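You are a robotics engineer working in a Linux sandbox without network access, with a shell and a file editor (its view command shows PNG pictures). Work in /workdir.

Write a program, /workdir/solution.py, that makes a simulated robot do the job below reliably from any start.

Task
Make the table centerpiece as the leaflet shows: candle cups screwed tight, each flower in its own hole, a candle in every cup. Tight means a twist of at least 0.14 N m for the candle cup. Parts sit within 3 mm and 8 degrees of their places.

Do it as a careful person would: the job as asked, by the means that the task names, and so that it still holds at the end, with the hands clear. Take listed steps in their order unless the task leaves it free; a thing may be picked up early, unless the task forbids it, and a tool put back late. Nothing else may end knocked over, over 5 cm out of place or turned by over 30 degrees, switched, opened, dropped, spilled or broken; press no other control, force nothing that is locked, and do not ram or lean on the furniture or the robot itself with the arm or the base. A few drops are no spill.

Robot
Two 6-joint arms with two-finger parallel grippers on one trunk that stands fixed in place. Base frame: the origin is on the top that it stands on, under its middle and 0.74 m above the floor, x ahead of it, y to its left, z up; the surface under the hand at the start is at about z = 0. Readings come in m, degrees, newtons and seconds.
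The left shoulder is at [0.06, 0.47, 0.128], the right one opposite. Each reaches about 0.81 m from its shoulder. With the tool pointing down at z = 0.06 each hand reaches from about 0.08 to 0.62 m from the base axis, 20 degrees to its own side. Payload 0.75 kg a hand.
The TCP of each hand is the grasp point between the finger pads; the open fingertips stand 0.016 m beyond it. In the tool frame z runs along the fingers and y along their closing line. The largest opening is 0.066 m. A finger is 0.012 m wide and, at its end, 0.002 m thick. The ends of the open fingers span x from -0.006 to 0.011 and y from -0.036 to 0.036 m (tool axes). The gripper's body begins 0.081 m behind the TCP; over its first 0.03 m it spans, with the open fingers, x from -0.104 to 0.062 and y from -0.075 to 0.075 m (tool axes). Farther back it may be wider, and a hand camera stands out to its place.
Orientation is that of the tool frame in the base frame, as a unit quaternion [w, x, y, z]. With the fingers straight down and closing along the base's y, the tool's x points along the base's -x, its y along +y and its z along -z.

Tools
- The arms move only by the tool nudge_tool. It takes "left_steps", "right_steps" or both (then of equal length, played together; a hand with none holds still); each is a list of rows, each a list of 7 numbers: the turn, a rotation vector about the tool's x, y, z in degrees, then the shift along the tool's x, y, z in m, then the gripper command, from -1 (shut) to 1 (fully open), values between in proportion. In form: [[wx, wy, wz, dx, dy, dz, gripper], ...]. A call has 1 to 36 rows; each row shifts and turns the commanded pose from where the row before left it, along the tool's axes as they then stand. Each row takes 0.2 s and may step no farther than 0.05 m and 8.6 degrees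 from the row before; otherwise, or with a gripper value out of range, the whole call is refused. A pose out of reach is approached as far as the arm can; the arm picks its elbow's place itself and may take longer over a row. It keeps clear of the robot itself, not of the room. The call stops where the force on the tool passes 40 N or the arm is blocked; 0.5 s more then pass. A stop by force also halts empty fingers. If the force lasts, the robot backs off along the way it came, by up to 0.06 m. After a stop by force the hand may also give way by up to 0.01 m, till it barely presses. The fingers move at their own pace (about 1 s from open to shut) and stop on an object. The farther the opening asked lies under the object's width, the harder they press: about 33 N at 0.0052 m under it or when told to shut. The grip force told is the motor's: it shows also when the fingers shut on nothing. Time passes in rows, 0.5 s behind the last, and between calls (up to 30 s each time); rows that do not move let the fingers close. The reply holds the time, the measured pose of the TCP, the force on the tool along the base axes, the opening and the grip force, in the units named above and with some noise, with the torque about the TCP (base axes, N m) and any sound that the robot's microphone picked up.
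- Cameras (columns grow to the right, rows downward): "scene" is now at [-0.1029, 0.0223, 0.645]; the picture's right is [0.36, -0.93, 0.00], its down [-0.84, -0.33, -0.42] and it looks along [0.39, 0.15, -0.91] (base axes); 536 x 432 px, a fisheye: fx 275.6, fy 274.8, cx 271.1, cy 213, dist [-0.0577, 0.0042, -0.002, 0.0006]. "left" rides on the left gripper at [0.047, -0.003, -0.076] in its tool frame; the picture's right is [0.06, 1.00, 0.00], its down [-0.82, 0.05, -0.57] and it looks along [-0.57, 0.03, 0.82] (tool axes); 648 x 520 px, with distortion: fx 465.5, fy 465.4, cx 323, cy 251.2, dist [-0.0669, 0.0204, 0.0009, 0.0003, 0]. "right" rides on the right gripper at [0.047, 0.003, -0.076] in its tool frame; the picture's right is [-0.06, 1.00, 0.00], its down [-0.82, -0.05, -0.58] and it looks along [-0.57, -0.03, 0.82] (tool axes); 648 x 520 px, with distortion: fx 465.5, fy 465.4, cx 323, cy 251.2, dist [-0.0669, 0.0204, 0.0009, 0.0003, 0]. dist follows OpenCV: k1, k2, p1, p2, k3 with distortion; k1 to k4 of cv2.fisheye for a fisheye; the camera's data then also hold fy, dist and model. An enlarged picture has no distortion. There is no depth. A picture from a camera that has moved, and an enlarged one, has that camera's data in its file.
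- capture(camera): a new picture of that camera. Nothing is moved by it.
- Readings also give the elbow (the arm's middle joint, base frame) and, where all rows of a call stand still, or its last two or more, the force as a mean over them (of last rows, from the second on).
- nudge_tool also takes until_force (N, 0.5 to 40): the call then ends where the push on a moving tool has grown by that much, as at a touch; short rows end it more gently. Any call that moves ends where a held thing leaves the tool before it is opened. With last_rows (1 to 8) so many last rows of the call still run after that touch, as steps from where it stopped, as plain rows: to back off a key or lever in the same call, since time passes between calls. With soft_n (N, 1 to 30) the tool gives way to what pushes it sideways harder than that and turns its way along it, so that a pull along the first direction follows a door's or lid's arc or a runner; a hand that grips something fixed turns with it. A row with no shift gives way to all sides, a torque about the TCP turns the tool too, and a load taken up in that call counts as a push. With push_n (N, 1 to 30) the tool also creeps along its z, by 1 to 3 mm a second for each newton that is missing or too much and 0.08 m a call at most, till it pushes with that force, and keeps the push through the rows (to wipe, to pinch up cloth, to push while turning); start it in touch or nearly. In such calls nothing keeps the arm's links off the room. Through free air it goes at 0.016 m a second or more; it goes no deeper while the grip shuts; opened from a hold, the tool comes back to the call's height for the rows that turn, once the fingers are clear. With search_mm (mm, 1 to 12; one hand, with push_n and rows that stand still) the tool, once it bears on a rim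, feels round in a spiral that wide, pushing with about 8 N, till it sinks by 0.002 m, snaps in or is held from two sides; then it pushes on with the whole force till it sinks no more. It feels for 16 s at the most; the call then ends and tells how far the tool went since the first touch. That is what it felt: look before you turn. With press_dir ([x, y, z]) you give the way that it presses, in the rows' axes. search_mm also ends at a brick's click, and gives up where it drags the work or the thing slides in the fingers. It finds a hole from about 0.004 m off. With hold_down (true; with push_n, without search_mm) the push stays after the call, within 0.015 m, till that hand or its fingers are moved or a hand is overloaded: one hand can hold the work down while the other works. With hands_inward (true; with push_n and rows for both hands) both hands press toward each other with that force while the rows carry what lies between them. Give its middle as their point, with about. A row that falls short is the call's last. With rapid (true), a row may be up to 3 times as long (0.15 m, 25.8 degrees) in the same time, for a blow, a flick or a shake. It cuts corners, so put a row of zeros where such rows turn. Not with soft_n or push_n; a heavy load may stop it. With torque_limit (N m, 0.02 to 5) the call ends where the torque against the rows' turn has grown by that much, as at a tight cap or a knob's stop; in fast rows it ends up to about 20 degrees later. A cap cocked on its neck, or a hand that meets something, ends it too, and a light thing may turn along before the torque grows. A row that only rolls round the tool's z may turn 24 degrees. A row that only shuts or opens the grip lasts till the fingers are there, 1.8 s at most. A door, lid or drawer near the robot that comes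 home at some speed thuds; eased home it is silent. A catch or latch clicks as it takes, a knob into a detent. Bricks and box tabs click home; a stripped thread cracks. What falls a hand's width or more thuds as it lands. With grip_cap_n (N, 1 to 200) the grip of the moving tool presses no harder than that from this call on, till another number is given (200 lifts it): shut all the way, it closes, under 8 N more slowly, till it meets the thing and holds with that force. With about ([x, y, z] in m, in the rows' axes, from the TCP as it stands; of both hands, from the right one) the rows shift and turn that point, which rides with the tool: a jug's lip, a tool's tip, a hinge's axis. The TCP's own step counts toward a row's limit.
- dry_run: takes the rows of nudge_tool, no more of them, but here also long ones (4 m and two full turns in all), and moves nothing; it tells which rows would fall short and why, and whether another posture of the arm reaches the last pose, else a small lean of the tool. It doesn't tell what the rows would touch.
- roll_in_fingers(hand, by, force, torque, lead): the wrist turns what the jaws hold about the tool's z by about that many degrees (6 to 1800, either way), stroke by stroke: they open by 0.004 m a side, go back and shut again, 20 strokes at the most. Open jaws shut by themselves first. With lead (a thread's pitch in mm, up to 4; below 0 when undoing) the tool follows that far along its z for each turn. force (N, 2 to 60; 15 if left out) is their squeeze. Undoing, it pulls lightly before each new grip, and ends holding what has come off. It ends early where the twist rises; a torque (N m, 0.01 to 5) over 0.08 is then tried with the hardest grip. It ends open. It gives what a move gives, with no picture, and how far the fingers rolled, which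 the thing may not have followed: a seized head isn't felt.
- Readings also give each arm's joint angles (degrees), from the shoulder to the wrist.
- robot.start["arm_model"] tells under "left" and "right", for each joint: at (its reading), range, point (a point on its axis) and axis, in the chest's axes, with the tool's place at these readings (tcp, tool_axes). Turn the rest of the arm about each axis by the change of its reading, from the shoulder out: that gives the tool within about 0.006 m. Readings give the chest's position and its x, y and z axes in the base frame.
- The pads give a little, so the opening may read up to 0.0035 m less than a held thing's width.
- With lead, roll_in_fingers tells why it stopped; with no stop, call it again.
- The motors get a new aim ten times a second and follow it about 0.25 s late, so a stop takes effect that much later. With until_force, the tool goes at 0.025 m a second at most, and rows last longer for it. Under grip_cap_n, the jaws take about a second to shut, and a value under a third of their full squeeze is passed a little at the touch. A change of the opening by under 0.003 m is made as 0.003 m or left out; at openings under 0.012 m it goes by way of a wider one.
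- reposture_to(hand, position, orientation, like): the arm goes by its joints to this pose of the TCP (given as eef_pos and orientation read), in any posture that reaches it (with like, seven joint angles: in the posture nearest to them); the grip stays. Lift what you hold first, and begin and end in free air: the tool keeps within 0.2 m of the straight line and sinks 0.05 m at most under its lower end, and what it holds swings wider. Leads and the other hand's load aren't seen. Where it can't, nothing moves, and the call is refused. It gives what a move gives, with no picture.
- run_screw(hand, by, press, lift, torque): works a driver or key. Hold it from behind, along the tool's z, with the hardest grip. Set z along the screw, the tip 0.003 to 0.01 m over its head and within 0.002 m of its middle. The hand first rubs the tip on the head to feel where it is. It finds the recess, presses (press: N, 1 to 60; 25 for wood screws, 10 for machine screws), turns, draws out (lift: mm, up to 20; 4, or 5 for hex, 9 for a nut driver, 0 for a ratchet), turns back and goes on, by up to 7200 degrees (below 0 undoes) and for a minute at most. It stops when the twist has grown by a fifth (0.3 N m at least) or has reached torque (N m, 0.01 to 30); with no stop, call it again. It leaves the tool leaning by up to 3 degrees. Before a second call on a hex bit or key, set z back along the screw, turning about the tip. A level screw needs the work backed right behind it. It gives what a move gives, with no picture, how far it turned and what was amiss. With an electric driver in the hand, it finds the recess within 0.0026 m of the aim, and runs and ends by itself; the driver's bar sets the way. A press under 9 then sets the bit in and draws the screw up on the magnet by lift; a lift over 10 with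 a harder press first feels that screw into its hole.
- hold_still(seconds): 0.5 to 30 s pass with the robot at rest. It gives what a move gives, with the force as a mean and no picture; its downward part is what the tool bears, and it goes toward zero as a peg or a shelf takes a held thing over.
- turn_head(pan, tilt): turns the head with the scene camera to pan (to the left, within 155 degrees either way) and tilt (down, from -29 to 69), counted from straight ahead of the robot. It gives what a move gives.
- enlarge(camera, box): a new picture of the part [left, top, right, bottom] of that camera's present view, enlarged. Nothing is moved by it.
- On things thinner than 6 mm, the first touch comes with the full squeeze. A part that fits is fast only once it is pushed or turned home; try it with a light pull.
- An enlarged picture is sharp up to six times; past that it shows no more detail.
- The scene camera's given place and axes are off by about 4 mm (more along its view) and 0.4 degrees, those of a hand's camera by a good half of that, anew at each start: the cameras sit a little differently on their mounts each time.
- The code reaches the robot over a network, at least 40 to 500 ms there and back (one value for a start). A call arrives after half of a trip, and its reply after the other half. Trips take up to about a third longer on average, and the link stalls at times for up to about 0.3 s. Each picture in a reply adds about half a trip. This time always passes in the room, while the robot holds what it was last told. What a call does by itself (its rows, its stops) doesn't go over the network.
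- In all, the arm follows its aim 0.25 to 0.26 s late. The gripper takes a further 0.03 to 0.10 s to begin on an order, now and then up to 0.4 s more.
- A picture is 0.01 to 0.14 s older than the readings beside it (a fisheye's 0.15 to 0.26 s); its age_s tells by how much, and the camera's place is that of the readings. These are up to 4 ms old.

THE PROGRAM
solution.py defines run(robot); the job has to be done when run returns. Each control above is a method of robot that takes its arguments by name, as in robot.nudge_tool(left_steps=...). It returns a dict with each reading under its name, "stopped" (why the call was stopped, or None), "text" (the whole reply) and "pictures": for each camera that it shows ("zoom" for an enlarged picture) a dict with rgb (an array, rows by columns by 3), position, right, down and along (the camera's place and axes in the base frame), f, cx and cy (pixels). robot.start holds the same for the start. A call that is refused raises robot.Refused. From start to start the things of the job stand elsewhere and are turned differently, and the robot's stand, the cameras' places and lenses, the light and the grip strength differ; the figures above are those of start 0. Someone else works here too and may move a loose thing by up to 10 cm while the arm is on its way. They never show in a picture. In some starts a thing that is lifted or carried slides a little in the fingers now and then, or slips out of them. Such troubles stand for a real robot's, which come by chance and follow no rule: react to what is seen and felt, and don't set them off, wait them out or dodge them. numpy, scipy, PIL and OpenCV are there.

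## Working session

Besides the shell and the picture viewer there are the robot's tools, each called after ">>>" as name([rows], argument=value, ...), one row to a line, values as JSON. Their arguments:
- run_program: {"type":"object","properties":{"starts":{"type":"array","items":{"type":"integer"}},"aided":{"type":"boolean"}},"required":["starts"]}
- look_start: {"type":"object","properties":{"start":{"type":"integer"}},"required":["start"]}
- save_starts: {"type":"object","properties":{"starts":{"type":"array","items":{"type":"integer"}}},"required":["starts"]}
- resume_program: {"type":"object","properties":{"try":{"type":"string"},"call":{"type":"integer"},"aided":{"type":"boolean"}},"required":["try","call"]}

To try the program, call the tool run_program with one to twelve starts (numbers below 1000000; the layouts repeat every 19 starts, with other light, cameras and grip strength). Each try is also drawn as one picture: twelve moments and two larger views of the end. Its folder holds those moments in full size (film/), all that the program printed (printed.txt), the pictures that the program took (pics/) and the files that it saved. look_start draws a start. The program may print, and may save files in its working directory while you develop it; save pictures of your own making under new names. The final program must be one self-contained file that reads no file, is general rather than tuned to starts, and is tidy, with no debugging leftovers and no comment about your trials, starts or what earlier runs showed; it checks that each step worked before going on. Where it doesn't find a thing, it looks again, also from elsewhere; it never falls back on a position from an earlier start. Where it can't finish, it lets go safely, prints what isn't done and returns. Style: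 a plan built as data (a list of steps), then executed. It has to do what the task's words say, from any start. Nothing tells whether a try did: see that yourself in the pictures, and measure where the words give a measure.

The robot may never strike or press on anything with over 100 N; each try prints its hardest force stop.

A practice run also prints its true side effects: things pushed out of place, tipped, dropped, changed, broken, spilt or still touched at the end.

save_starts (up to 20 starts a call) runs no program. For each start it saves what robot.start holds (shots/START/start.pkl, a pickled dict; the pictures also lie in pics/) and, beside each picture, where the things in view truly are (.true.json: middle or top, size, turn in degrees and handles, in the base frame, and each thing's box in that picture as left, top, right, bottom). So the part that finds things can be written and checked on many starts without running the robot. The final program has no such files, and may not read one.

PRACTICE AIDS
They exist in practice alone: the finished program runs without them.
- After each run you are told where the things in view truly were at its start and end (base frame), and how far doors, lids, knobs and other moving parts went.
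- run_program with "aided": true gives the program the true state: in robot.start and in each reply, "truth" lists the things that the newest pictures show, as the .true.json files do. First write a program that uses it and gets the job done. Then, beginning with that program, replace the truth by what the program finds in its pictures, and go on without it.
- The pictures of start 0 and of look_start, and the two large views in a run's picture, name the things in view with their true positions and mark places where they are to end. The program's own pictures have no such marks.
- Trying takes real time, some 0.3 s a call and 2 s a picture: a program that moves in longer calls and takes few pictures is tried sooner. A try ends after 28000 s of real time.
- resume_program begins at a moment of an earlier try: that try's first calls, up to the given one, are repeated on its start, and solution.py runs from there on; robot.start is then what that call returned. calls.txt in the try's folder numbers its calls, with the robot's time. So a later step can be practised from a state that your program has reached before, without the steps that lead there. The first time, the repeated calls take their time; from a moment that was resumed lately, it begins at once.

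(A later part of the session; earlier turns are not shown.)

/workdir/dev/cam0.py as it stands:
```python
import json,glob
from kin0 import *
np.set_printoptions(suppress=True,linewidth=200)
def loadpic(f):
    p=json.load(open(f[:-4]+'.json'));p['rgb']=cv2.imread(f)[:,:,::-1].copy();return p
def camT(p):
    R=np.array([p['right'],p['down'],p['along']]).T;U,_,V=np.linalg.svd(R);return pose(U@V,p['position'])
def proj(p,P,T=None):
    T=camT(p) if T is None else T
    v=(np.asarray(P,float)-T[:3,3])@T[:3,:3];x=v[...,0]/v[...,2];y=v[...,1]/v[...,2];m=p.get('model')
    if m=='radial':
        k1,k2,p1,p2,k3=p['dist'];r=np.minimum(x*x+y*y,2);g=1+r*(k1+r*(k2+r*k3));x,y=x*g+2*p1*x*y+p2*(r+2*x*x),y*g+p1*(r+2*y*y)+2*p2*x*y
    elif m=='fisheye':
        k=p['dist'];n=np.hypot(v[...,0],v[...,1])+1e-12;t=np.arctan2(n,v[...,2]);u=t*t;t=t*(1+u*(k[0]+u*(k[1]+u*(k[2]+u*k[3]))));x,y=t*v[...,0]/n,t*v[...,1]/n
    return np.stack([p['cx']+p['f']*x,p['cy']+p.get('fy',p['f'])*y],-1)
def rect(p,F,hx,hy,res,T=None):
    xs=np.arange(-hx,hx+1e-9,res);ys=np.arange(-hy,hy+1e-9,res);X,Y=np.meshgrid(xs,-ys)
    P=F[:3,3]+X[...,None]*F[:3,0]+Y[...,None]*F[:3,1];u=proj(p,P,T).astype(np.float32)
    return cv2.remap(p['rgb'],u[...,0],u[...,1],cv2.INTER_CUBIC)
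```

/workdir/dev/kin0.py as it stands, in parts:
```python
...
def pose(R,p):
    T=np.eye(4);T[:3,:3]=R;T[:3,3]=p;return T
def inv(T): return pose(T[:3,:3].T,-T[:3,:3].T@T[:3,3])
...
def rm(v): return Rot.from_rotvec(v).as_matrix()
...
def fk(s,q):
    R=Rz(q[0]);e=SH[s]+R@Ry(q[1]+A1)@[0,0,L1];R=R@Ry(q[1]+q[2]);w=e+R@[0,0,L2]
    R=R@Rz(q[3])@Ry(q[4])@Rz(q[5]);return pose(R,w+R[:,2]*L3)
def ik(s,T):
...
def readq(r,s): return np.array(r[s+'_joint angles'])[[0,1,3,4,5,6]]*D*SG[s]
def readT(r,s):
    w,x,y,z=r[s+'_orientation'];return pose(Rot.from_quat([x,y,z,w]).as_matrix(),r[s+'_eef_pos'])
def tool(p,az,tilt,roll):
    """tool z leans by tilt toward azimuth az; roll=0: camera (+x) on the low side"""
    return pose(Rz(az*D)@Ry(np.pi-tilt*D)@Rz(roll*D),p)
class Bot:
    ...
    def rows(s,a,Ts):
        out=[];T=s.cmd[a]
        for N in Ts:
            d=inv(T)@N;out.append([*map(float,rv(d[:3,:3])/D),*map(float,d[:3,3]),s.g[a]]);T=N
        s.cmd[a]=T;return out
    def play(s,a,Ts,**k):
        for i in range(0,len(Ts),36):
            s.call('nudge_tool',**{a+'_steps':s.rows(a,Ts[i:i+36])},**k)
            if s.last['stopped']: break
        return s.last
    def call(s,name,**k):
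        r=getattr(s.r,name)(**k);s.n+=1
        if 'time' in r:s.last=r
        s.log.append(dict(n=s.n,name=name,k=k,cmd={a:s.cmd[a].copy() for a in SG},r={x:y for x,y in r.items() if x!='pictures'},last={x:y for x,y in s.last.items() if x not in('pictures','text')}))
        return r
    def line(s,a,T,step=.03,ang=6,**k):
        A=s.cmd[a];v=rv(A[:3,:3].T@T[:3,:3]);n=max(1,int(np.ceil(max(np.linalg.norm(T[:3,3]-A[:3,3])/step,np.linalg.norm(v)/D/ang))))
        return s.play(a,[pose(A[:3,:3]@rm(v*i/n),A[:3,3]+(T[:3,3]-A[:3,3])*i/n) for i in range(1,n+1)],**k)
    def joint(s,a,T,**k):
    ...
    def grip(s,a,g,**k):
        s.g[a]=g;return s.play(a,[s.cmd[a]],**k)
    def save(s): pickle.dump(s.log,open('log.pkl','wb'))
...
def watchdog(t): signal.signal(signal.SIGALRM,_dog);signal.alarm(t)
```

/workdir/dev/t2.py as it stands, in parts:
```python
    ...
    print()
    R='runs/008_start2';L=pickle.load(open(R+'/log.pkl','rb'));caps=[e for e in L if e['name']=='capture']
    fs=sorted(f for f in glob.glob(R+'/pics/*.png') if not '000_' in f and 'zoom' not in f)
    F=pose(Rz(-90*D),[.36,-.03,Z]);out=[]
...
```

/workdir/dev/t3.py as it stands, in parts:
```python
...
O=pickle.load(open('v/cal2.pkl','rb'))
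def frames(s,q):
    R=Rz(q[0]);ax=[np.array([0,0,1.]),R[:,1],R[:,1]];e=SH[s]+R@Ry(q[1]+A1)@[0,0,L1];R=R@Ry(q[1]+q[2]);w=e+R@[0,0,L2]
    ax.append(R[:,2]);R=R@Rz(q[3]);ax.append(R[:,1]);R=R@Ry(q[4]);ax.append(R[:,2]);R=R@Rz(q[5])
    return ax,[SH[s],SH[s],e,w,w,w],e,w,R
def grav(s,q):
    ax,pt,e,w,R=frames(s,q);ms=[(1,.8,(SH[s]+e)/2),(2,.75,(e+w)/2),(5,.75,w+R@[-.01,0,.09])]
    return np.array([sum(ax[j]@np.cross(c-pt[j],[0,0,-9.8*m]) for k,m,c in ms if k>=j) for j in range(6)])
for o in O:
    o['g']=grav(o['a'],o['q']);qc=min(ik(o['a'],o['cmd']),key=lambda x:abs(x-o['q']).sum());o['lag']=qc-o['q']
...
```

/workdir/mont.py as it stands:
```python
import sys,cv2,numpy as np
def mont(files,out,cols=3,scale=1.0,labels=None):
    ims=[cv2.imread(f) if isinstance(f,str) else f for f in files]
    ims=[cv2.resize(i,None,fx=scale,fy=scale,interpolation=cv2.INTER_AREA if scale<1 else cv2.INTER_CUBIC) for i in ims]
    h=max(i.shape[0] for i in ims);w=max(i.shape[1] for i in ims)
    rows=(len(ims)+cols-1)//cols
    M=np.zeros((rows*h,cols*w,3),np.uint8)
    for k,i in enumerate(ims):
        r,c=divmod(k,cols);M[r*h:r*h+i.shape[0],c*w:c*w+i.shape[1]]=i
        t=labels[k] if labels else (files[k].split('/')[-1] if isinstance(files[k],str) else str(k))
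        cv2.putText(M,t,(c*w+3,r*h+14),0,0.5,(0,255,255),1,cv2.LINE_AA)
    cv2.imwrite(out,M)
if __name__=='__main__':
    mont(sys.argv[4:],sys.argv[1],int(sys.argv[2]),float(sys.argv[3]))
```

View /workdir/v/a.png

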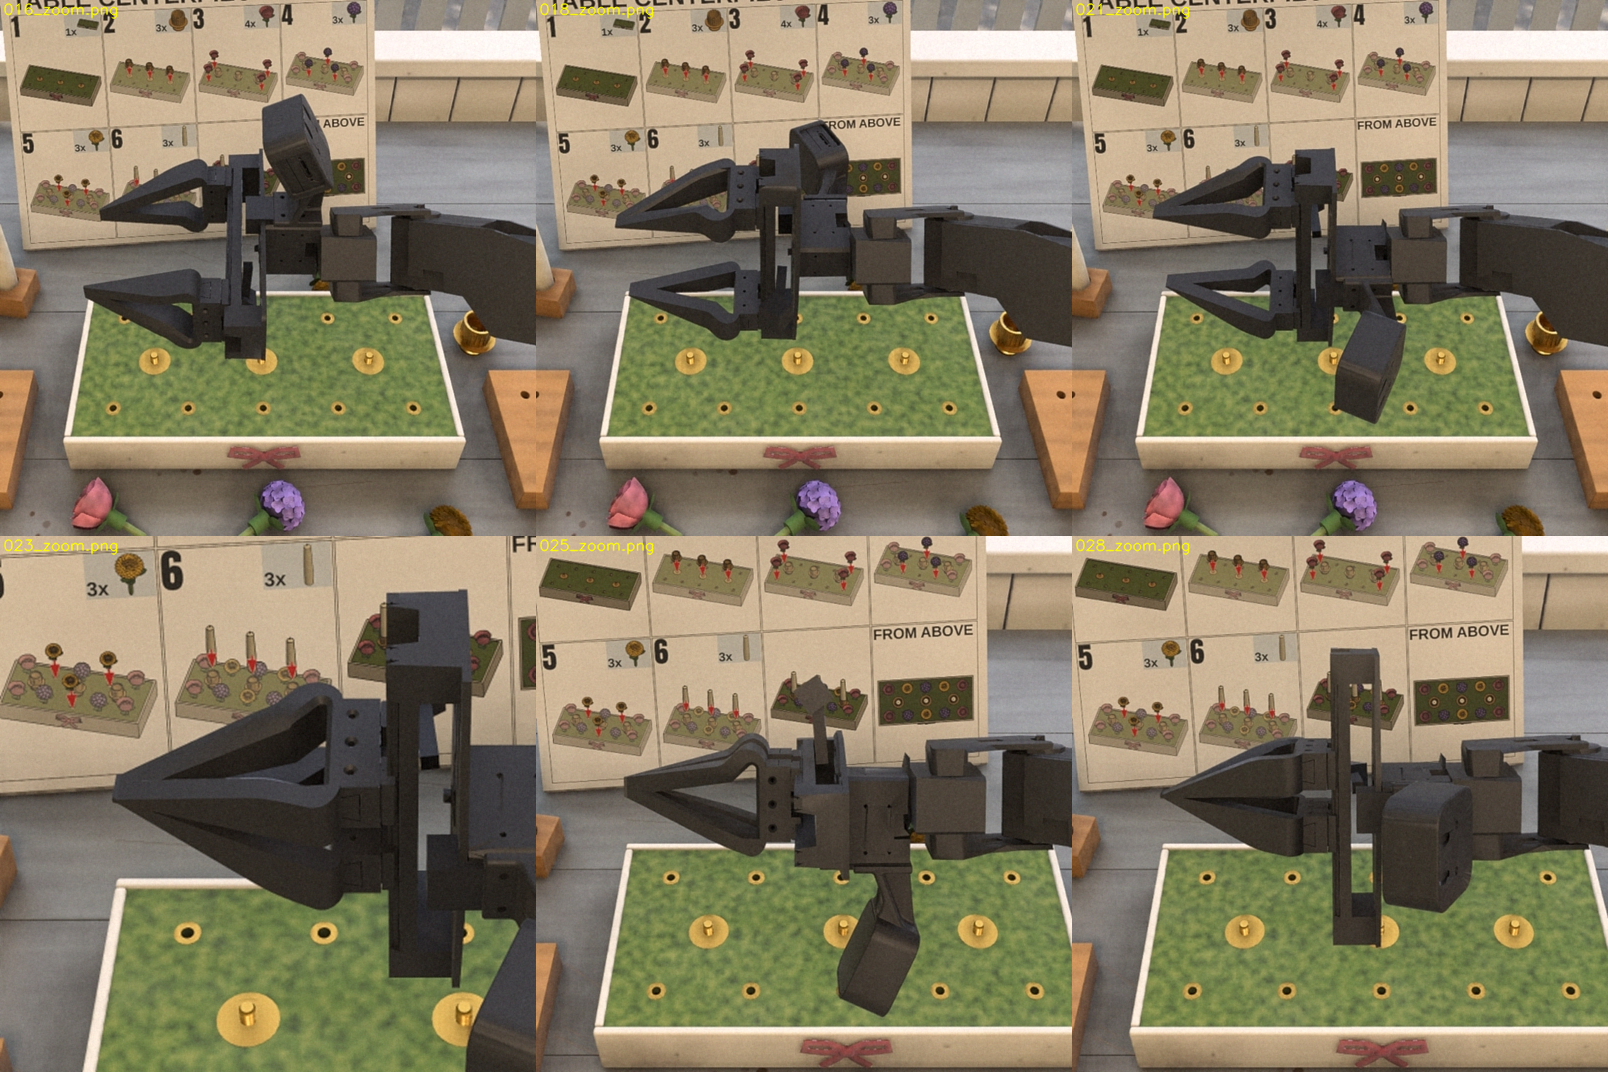

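View /workdir/v/b.png

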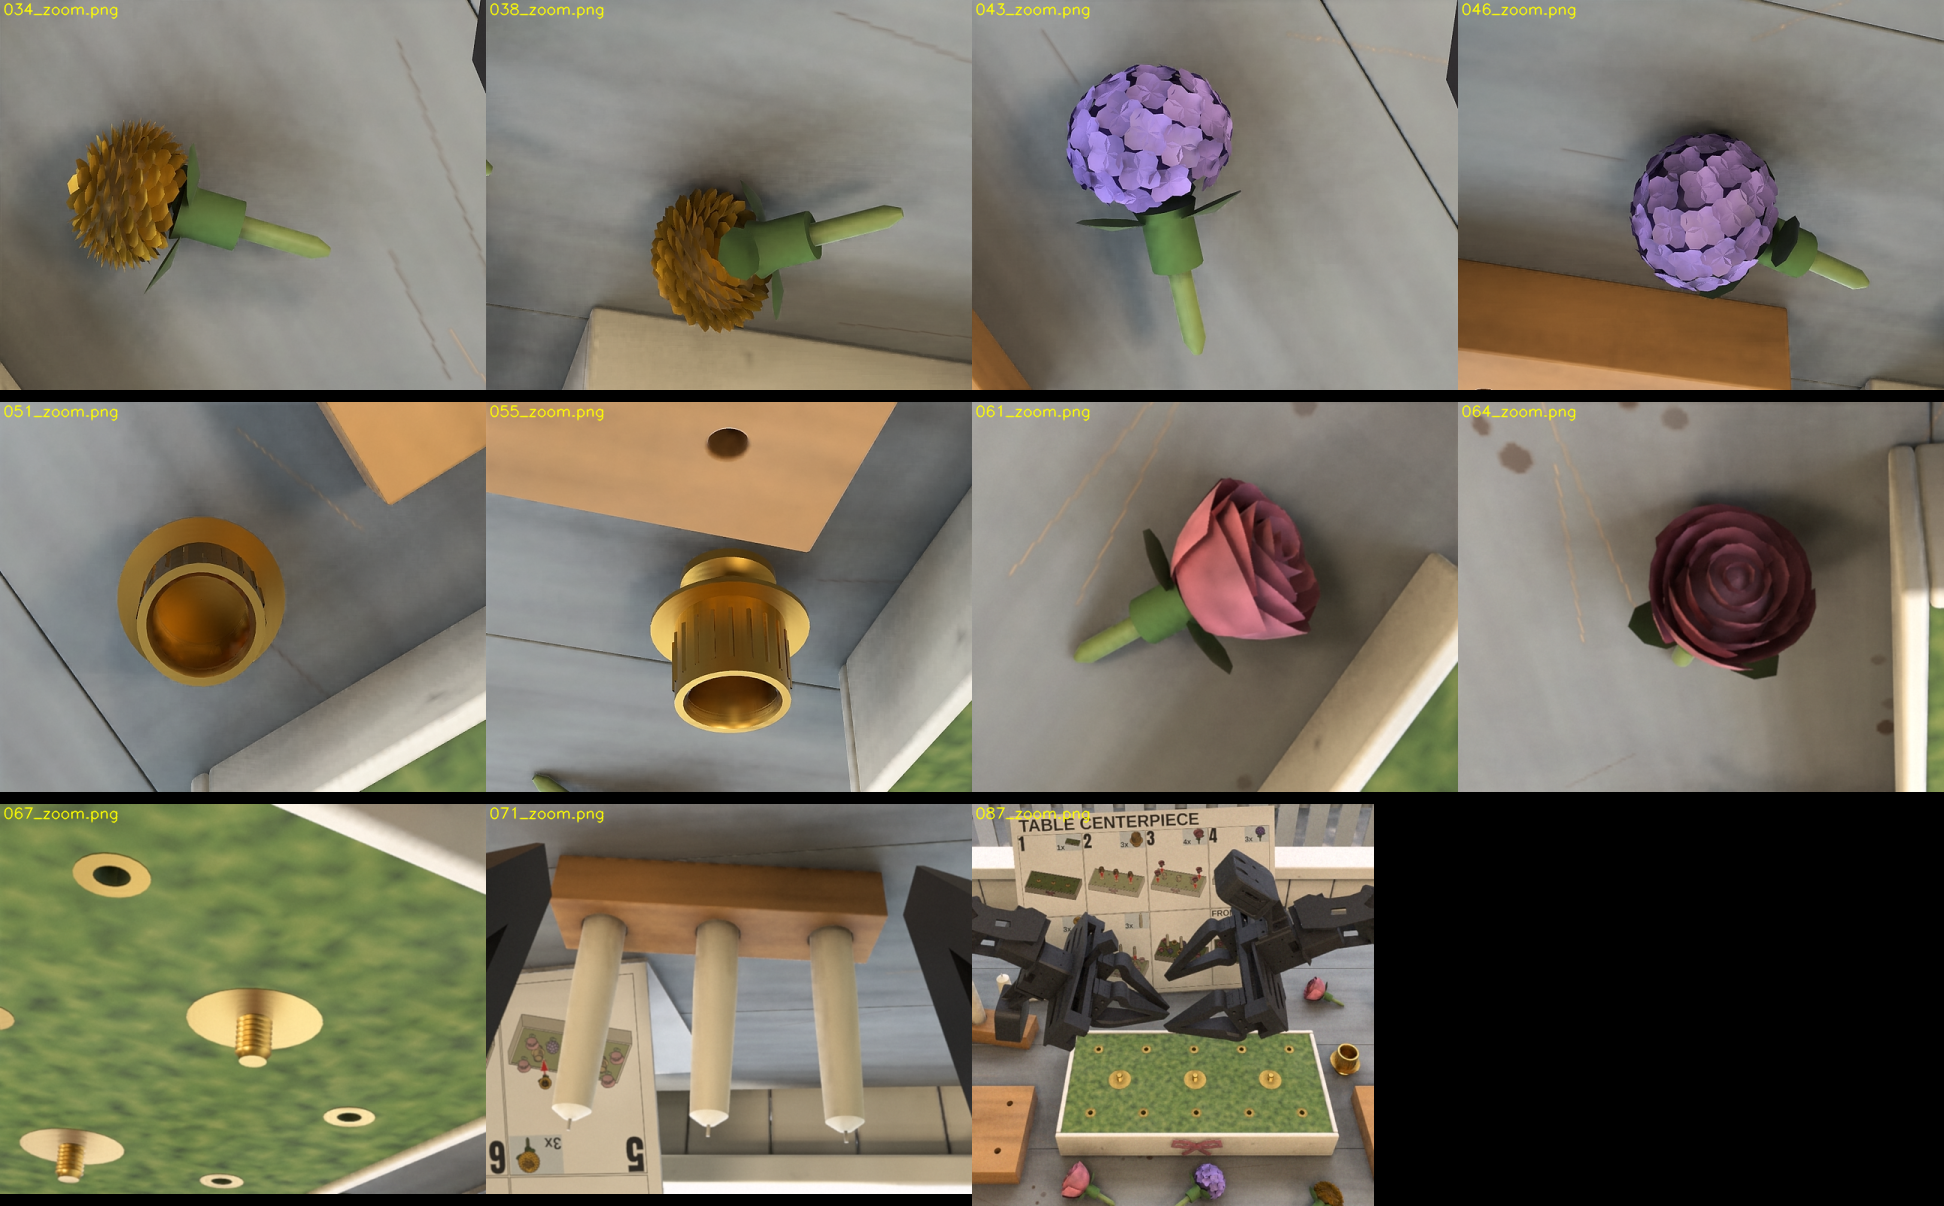

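```bash
cd /workdir; cat > dev/t4.py <<'E'
from cam0 import *
import sys;sys.path.insert(0,'.')
from mont import mont
OFF={'right':np.array([-0.85,-0.36,-0.08,2.74,0.87,-0.56])*D,'left':np.array([-0.51,-0.3,-0.31,1.44,1.48,-2.06])*D}
DM={'right':pose(rm(np.array([.16,.08,.03])*D),np.array([.7,1,-1.8])*1e-3),'left':pose(rm(np.array([.03,.12,.04])*D),np.array([-.8,1.8,-1.4])*1e-3)}
R='runs/009_start2';L=pickle.load(open(R+'/log.pkl','rb'));caps=[e for e in L if e['name'] in('capture','enlarge')]
fs=sorted(f for f in glob.glob(R+'/pics/*.png') if not '000_' in f);E={f.split('/')[-1][:3]:(e,loadpic(f)) for e,f in zip(caps,fs)}
def true(e,a):
    q=readq(e['last'],a);return readT(e['last'],a)@inv(fk(a,q))@fk(a,q+OFF[a])
def cam(k):
    e,p=E[k];a=e['k']['camera']
    return camT(p) if a=='scene' else true(e,a)@inv(readT(e['last'],a))@camT(p)@DM[a]
def grid(im,hx,hy,res,step,x0=0):
    im=im[:,:,::-1].copy();o=im.copy()
    for x in np.arange(-400,400,step):
        u=int(round((x*1e-3-x0+hx)/res));v=int(round((hy-x*1e-3)/res));c=(0,255,255) if x%(5*step)==0 else (255,255,0)
        cv2.line(o,(u,0),(u,9999),c,1);cv2.line(o,(0,v),(9999,v),c,1)
        if x%(2*step)==0:cv2.putText(im,str(x),(u+2,im.shape[0]-4),0,.4,(0,0,255));cv2.putText(im,str(x),(0,v-2),0,.4,(0,0,255))
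    return cv2.addWeighted(im,.8,o,.2,0)
if __name__=='__main__':
  ims=[]
  for k,ax in(('025',0),('028',1)):
    e,p=E[k];T=true(e,'right');F=pose(np.array([-T[:3,2],T[:3,ax],np.cross(-T[:3,2],T[:3,ax])]).T,T[:3,3]-T[:3,2]*.1)
    print(np.round((inv(T)@cam(k))[:3,3],3));ims.append(grid((255*(rect(p,F,.13,.12,.0003,cam(k))/255)**.6).astype(np.uint8),.13,.12,.0003,10,.1))
  mont(ims,'v/a.png',2)
  def ray(k,u):
    p=E[k][1];T=cam(k);return T[:3,3],T[:3,:3]@[(u[0]-p['cx'])/p['f'],(u[1]-p['cy'])/p['f'],1]
  def atz(k,u,z):o,d=ray(k,np.array(u)/.75);return o+d*(z-o[2])/d[2]
  ims=[]
  for k,a,b,za,zb in(('034',(331,251),(128,196),.0185,.0185),('043',(228,354),(177,138),.02,.02),('061',(103,257),(285,150),.0015,.019),('055',(243,178),(246,299),.0,.04),('071',(233,130),(222,322),.03,.125)):
    A=atz(k,a,za+.002);B=atz(k,b,zb+.002)
    if k in('055','071'):A=B*[1,1,0]+[0,0,.002+(.008 if k=='071' else 0)]
    x=(B-A)/np.linalg.norm(B-A);y=np.cross(x,(A+B)/2-cam(k)[:3,3]);y/=np.linalg.norm(y);h=.04 if k!='071' else .07
    print(k,np.round(A,4),np.round(B,4),np.round(np.arccos(x@(cam(k)[:3,3]-B)/np.linalg.norm(cam(k)[:3,3]-B))/D))
    res=h/310;ims.append(grid(rect(E[k][1],pose(np.array([x,y,np.cross(x,y)]).T,A+x*(h-.003)),h,h*.6,res,cam(k)),h,h*.6,res,5,h-.003))
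  mont(ims,'v/b.png',3)
E
python3 dev/t4.py
```

```text
[ 0.115 -0.497 -0.083]
[-0.495 -0.125 -0.084]
034 [ 0.1786 -0.1414  0.0205] [ 0.2141 -0.1814  0.0205] 89.0
043 [ 0.1895 -0.2424  0.022 ] [ 0.1697 -0.2966  0.022 ] 80.0
061 [0.2119 0.0706 0.0035] [0.2333 0.1236 0.021 ] 70.0
055 [ 0.4095 -0.2503  0.002 ] [ 0.4095 -0.2503  0.042 ] 58.0
071 [0.5134 0.2943 0.01  ] [0.5134 0.2943 0.127 ] 74.0
```

View /workdir/v/a.png

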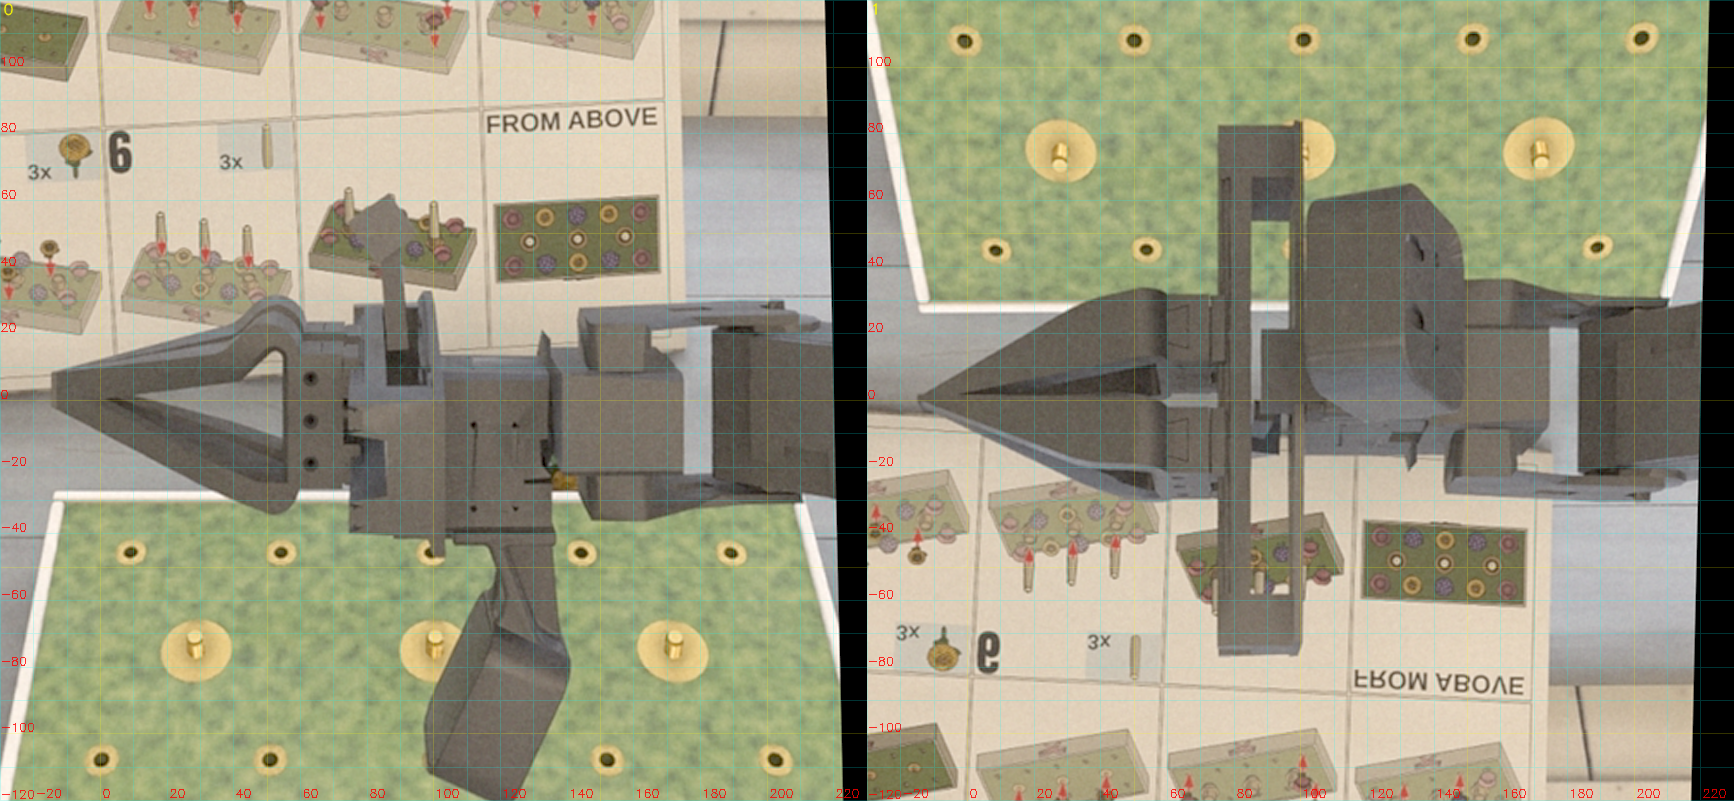

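View /workdir/v/b.png

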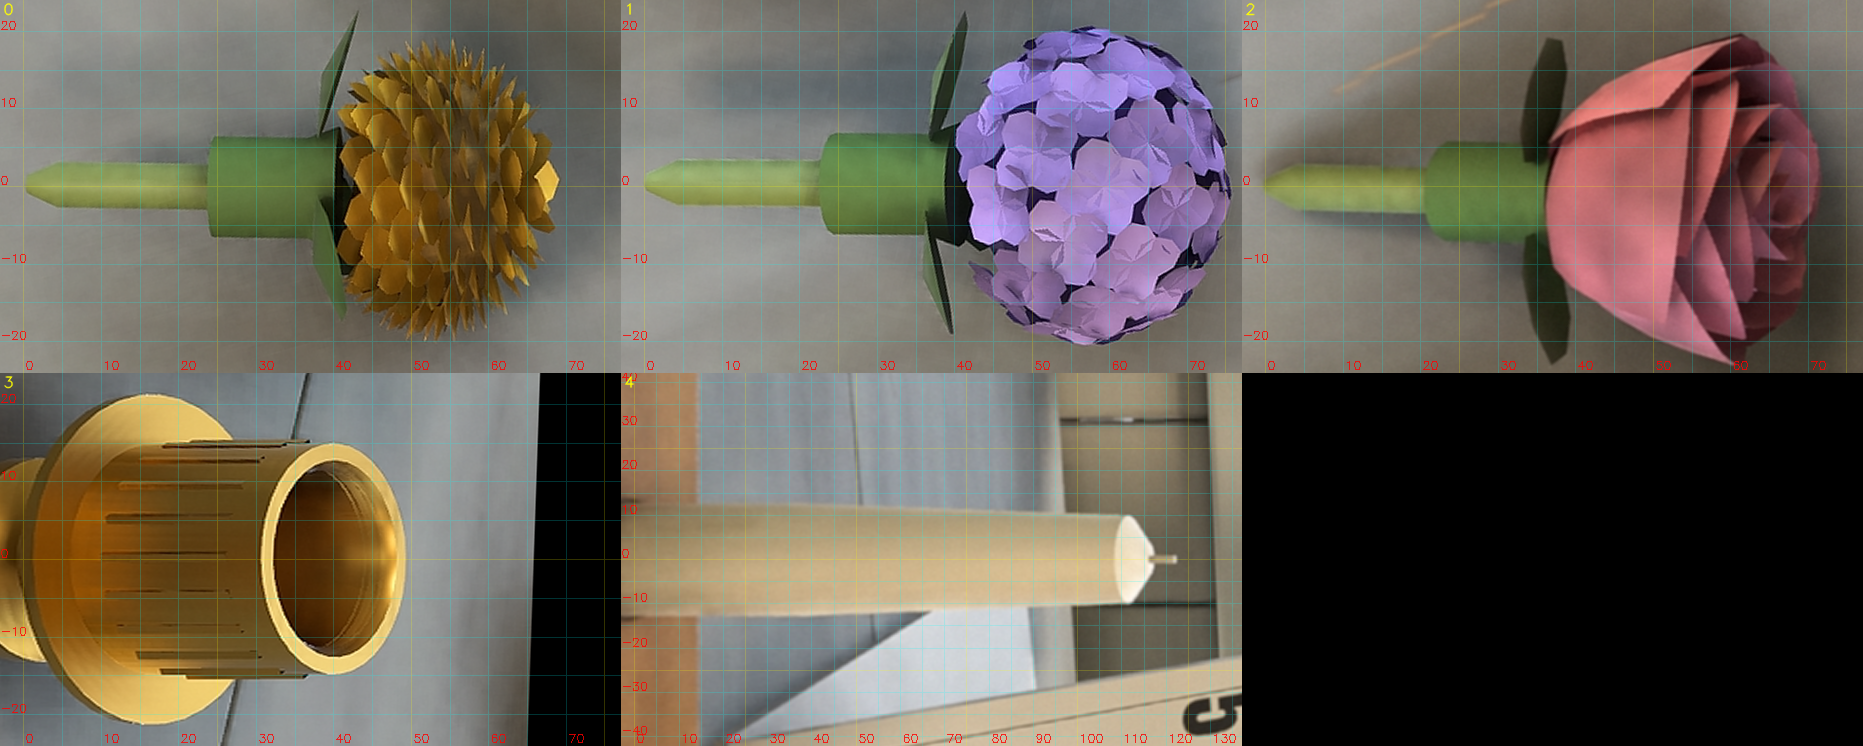

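```bash
cd /workdir
python3 mont.py v/a.png 2 1.0 runs/009_start2/pics/075_left.png runs/009_start2/pics/077_left.png; python3 mont.py v/b.png 1 1.4 runs/009_start2/pics/005_scene.png; python3 -c "
from mont import *
a=cv2.imread('v/c.png');b=cv2.imread('runs/009_start2/pics/005_scene.png');c=cv2.imread('runs/009_start2/pics/075_left.png')
b=cv2.resize(b,(536,432));c=cv2.resize(c,(536,a.shape[0]-432));cv2.imwrite('v/a.png',np.hstack([a,np.vstack([b,c])]))"
```

```text
(no output)
```

View /workdir/v/a.png

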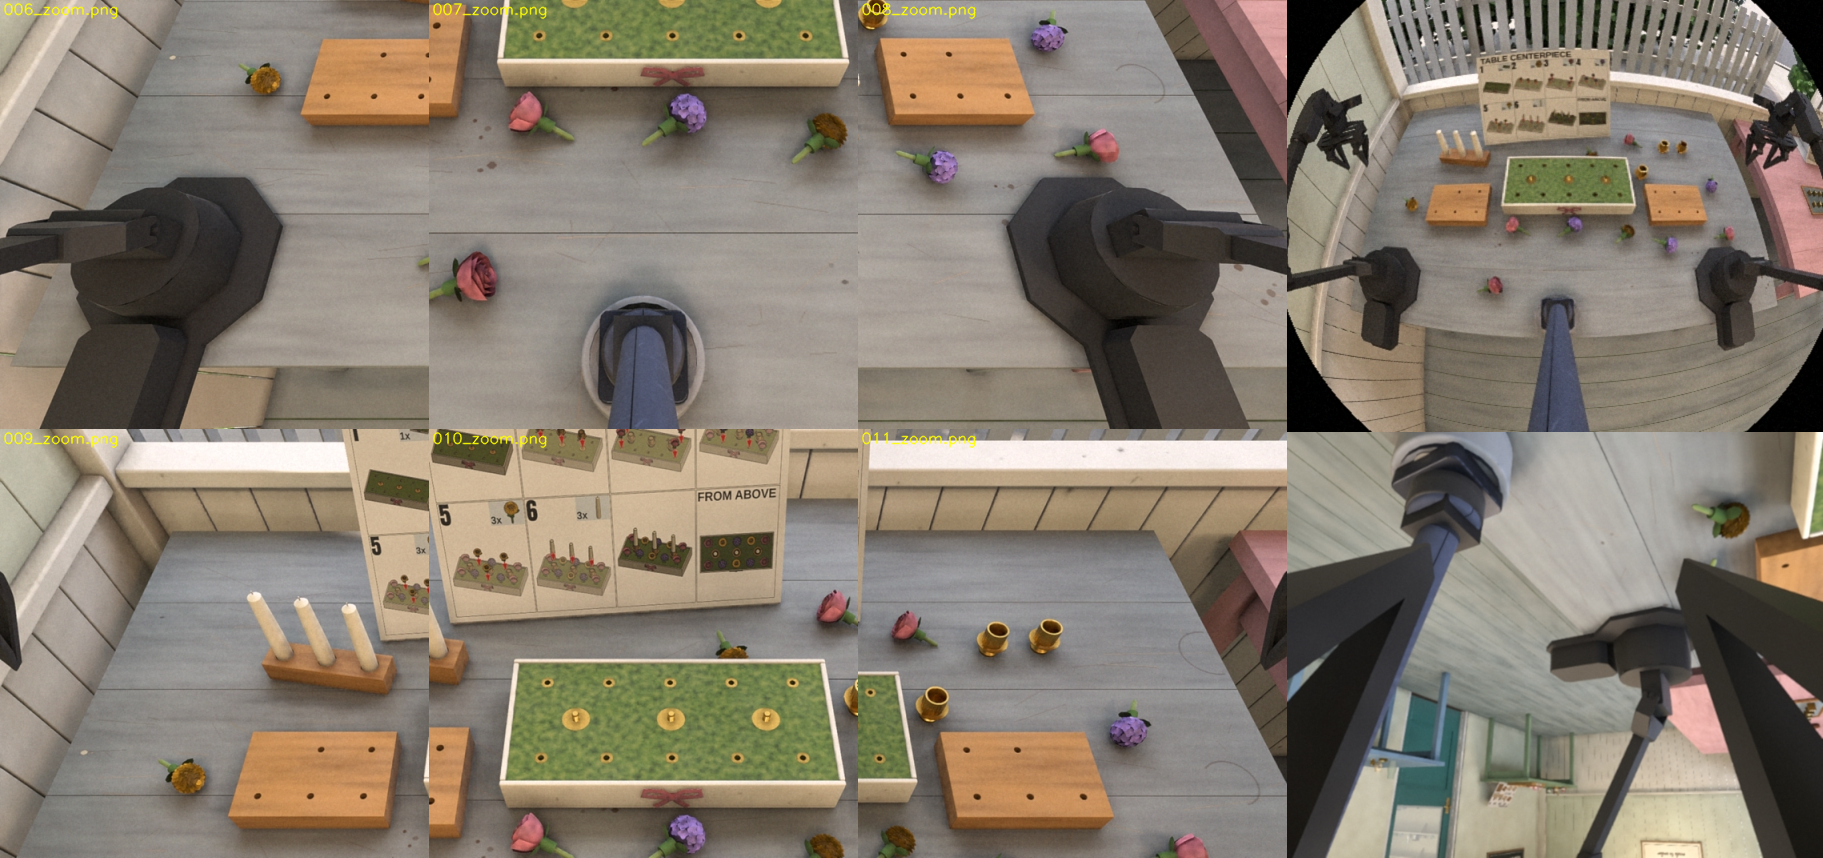

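```bash
cd /workdir; cat > dev/t5.py <<'E'
from cam0 import *
import matplotlib;matplotlib.use('Agg');import matplotlib.pyplot as plt
src=open('dev/t3.py').read();exec(src[src.index('def frames'):src.index('for o in O')])
fig,ax=plt.subplots(2,6,figsize=(20,7))
for R in('runs/008_start2','runs/009_start2'):
  L=pickle.load(open(R+'/log.pkl','rb'))
  for e in L:
    if e['name']!='nudge_tool':continue
    a='left' if 'left_steps' in e['k'] else 'right';rows=e['k'][a+'_steps']
    if len(rows)<3:continue
    q=readq(e['r'],a);near=lambda T:min(ik(a,T) or [q],key=lambda x:abs(x-q).sum())
    C=e['cmd'][a];qc=near(C);P=C
    for r in rows[:-4:-1]:P=P@inv(pose(rm(np.array(r[:3])*D),r[3:6]))
    v=(qc-near(P))/3/D;g=grav(a,q);lag=(qc-near(readT(e['r'],a)))/D
    for j in range(6):
        ax[0,j].plot(v[j],lag[j],'r.' if a=='left' else 'b.');ax[1,j].plot(g[j] if j else q[0],lag[j],('r' if a=='left' else 'b')+('^' if v[j]>0 else 'v'),mfc='none' if v[j]<0 else None)
for x in ax.ravel():x.grid()
plt.tight_layout();plt.savefig('v/a.png',dpi=80)
E
python3 dev/t5.py
```

```text
Traceback (most recent call last):
  File "/workdir/dev/t5.py", line 2, in <module>
    import matplotlib;matplotlib.use('Agg');import matplotlib.pyplot as plt
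    ^^^^^^^^^^^^^^^^^
ModuleNotFoundError: No module named 'matplotlib'
```

View /workdir/v/a.png

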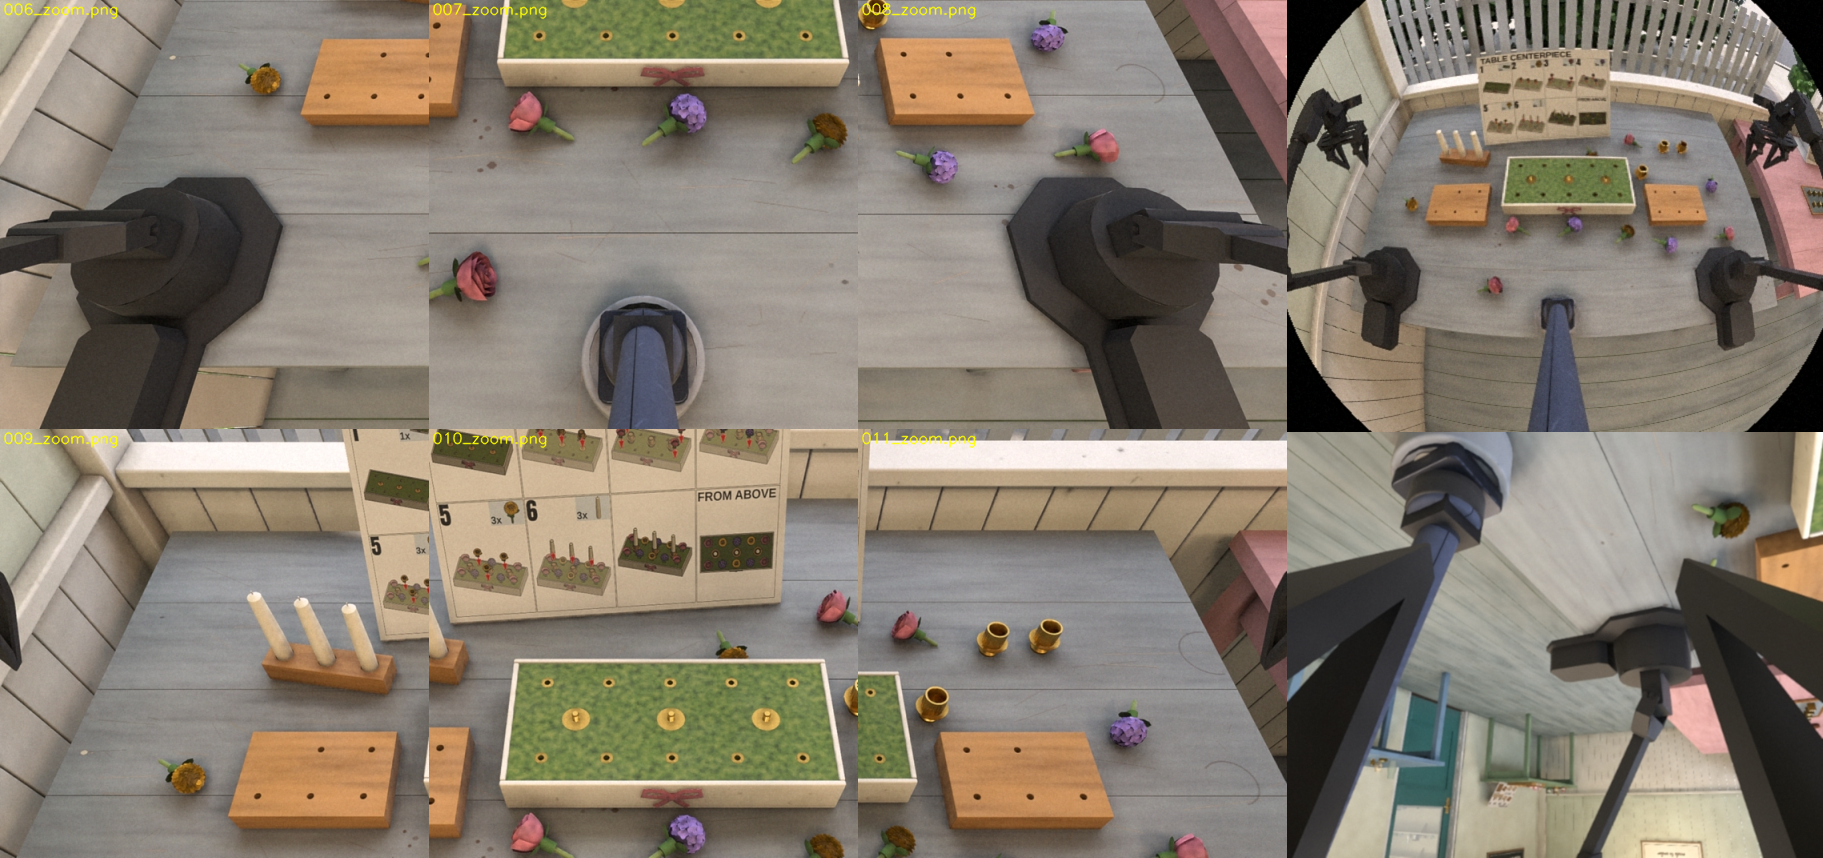

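```bash
cd /workdir; cat > dev/plot.py <<'E'
import cv2,numpy as np
def panel(series,title='',w=300,h=240,line=False):
    im=np.full((h,w,3),255,np.uint8);X=np.concatenate([np.ravel(s[0]) for s in series]);Y=np.concatenate([np.ravel(s[1]) for s in series])
    x0,x1,y0,y1=X.min(),X.max()+1e-9,Y.min(),Y.max()+1e-9
    f=lambda x,y:(int(35+(x-x0)/(x1-x0)*(w-45)),int(h-20-(y-y0)/(y1-y0)*(h-40)))
    cv2.line(im,f(x0,0),f(x1,0),(200,200,200));cv2.line(im,f(0,y0),f(0,y1),(200,200,200))
    for x,y,c in series:
        P=[f(a,b) for a,b in zip(np.ravel(x),np.ravel(y))]
        for p in P:cv2.circle(im,p,2,c,-1)
        if line:cv2.polylines(im,[np.array(P)],False,c)
    for t,p in((f'{y1:.2f}',(0,24)),(f'{y0:.2f}',(0,h-20)),(f'{x0:.2f}',(30,h-4)),(f'{x1:.2f}',(w-45,h-4)),(title,(60,12))):cv2.putText(im,t,p,0,.38,(0,0,0))
    return im
def sheet(P,cols,out):
    while len(P)%cols:P.append(P[0]*0+255)
    cv2.imwrite(out,np.vstack([np.hstack(P[i:i+cols]) for i in range(0,len(P),cols)]))
E
python3 - <<'E'
s=open('/workdir/dev/t5.py').read()
s=s.replace("import matplotlib;matplotlib.use('Agg');import matplotlib.pyplot as plt","from plot import *").replace("fig,ax=plt.subplots(2,6,figsize=(20,7))","A=[[] for _ in range(12)]")
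s=s[:s.index("        ax[0,j]")]+"""        A[j].append((v[j],lag[j],(0,0,255) if a=='left' else (255,0,0)));A[6+j].append((g[j] if j else q[0],lag[j],(0,160,0) if v[j]>0 else (200,0,200)))
sheet([panel(x,f'j{i%6+1} lag vs '+('speed' if i<6 else 'gravity')) for i,x in enumerate(A)],6,'v/a.png')
"""
open('/workdir/dev/t5.py','w').write(s)
E
python3 dev/t5.py
```

```text
(no output)
```

View /workdir/v/a.png

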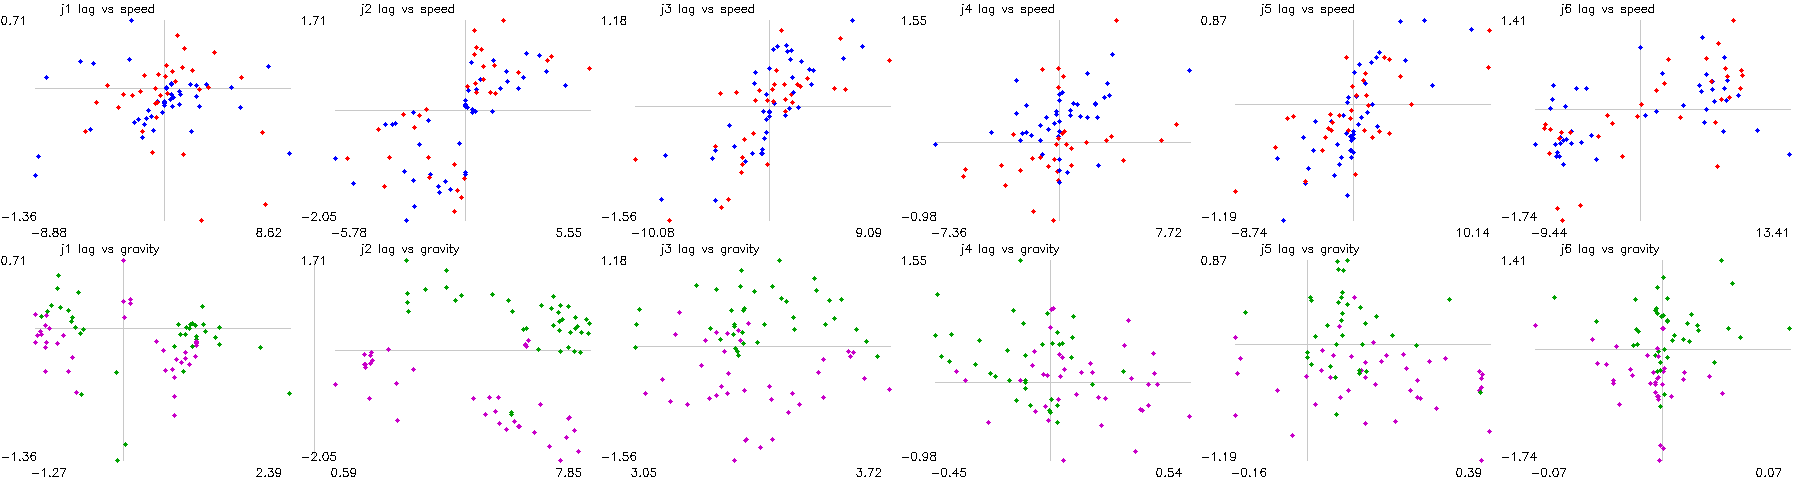

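```bash
cd /workdir; cat > dev/exp3.py <<'E'
def sync(b,a,T):
    x,y,z,w=Rot.from_matrix(T[:3,:3]).as_quat();b.cmd[a]=T.copy()
    return b.call('reposture_to',hand=a,position=[float(v) for v in T[:3,3]],orientation=[float(v) for v in(w,x,y,z)])
def run(robot):
    watchdog(900);b=Bot(robot);a='right'
    for s,y in(('left',.47),('right',-.47)):
        t=b.last['time'];r=sync(b,s,tool([.26,y,.28],0,0,0));print('sync',r['time']-t,r['stopped'],np.round((readT(r,s)-b.cmd[s])[:3,3]*1e3,1))
    print(r['text'][:200].split('time')[0],r['text'][-150:])
    t=b.last['time'];r=sync(b,a,tool([.26,-.47,.283],0,0,0));print('sync',r['time']-t,np.round((readT(r,a)-b.cmd[a])[:3,3]*1e3,1))
    for T in(tool([.36,-.05,.16],55,20,0),tool([.22,-.3,.16],45,0,0)):
        b.joint(a,T);q=readq(b.last,a);q=min(ik(a,T),key=lambda x:abs(x-q).sum())
        for u in list(range(0,10))+list(range(10,-10,-1))+list(range(-10,7)):
            b.play(a,[fk(a,q+u*.2*D*np.array([.5,1,-1,1,1,1]))])
        b.call('hold_still',seconds=2);b.call('hold_still',seconds=5)
    b.grip(a,-1);T=tool([.13,-.1,.06],80,0,0);b.joint(a,tool([.13,-.1,.16],80,0,0));b.line(a,T)
    def show(n):print(n,b.last['time'],b.last['stopped'],np.round(np.array(b.last[a+'_eef_pos'])*1e3,1),np.round((readT(b.last,a)-b.cmd[a])[:3,3]*1e3,1),b.last[a+'_force'])
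    for z in(.03,.02,.015,.01,.005,0,-.005,-.01,-.02,0,.03,.06):
        b.line(a,tool([.13,-.1,z],80,0,0),step=.01);show(z)
    b.line(a,tool([.13,-.1,.03],80,0,0));b.line(a,tool([.13,-.1,-.01],80,0,0),step=.004,until_force=4);show('until')
    b.call('nudge_tool',right_steps=[[0,0,0,0,0,0,-1]]);show('zero')
    b.call('nudge_tool',right_steps=[[0,0,0,0,0,0,-1]]*10,push_n=10);show('push');print(b.last['text'].split('time')[0],b.last['text'][-200:])
    b.call('nudge_tool',right_steps=[[0,0,0,0,0,0,-1]]);show('zero')
    b.call('nudge_tool',right_steps=[[0,0,0,0,0,-.02,-1]]*2);show('up40')
    b.save()
E
cat dev/kin0.py dev/exp3.py > solution.py
```

```text
(no output)
```

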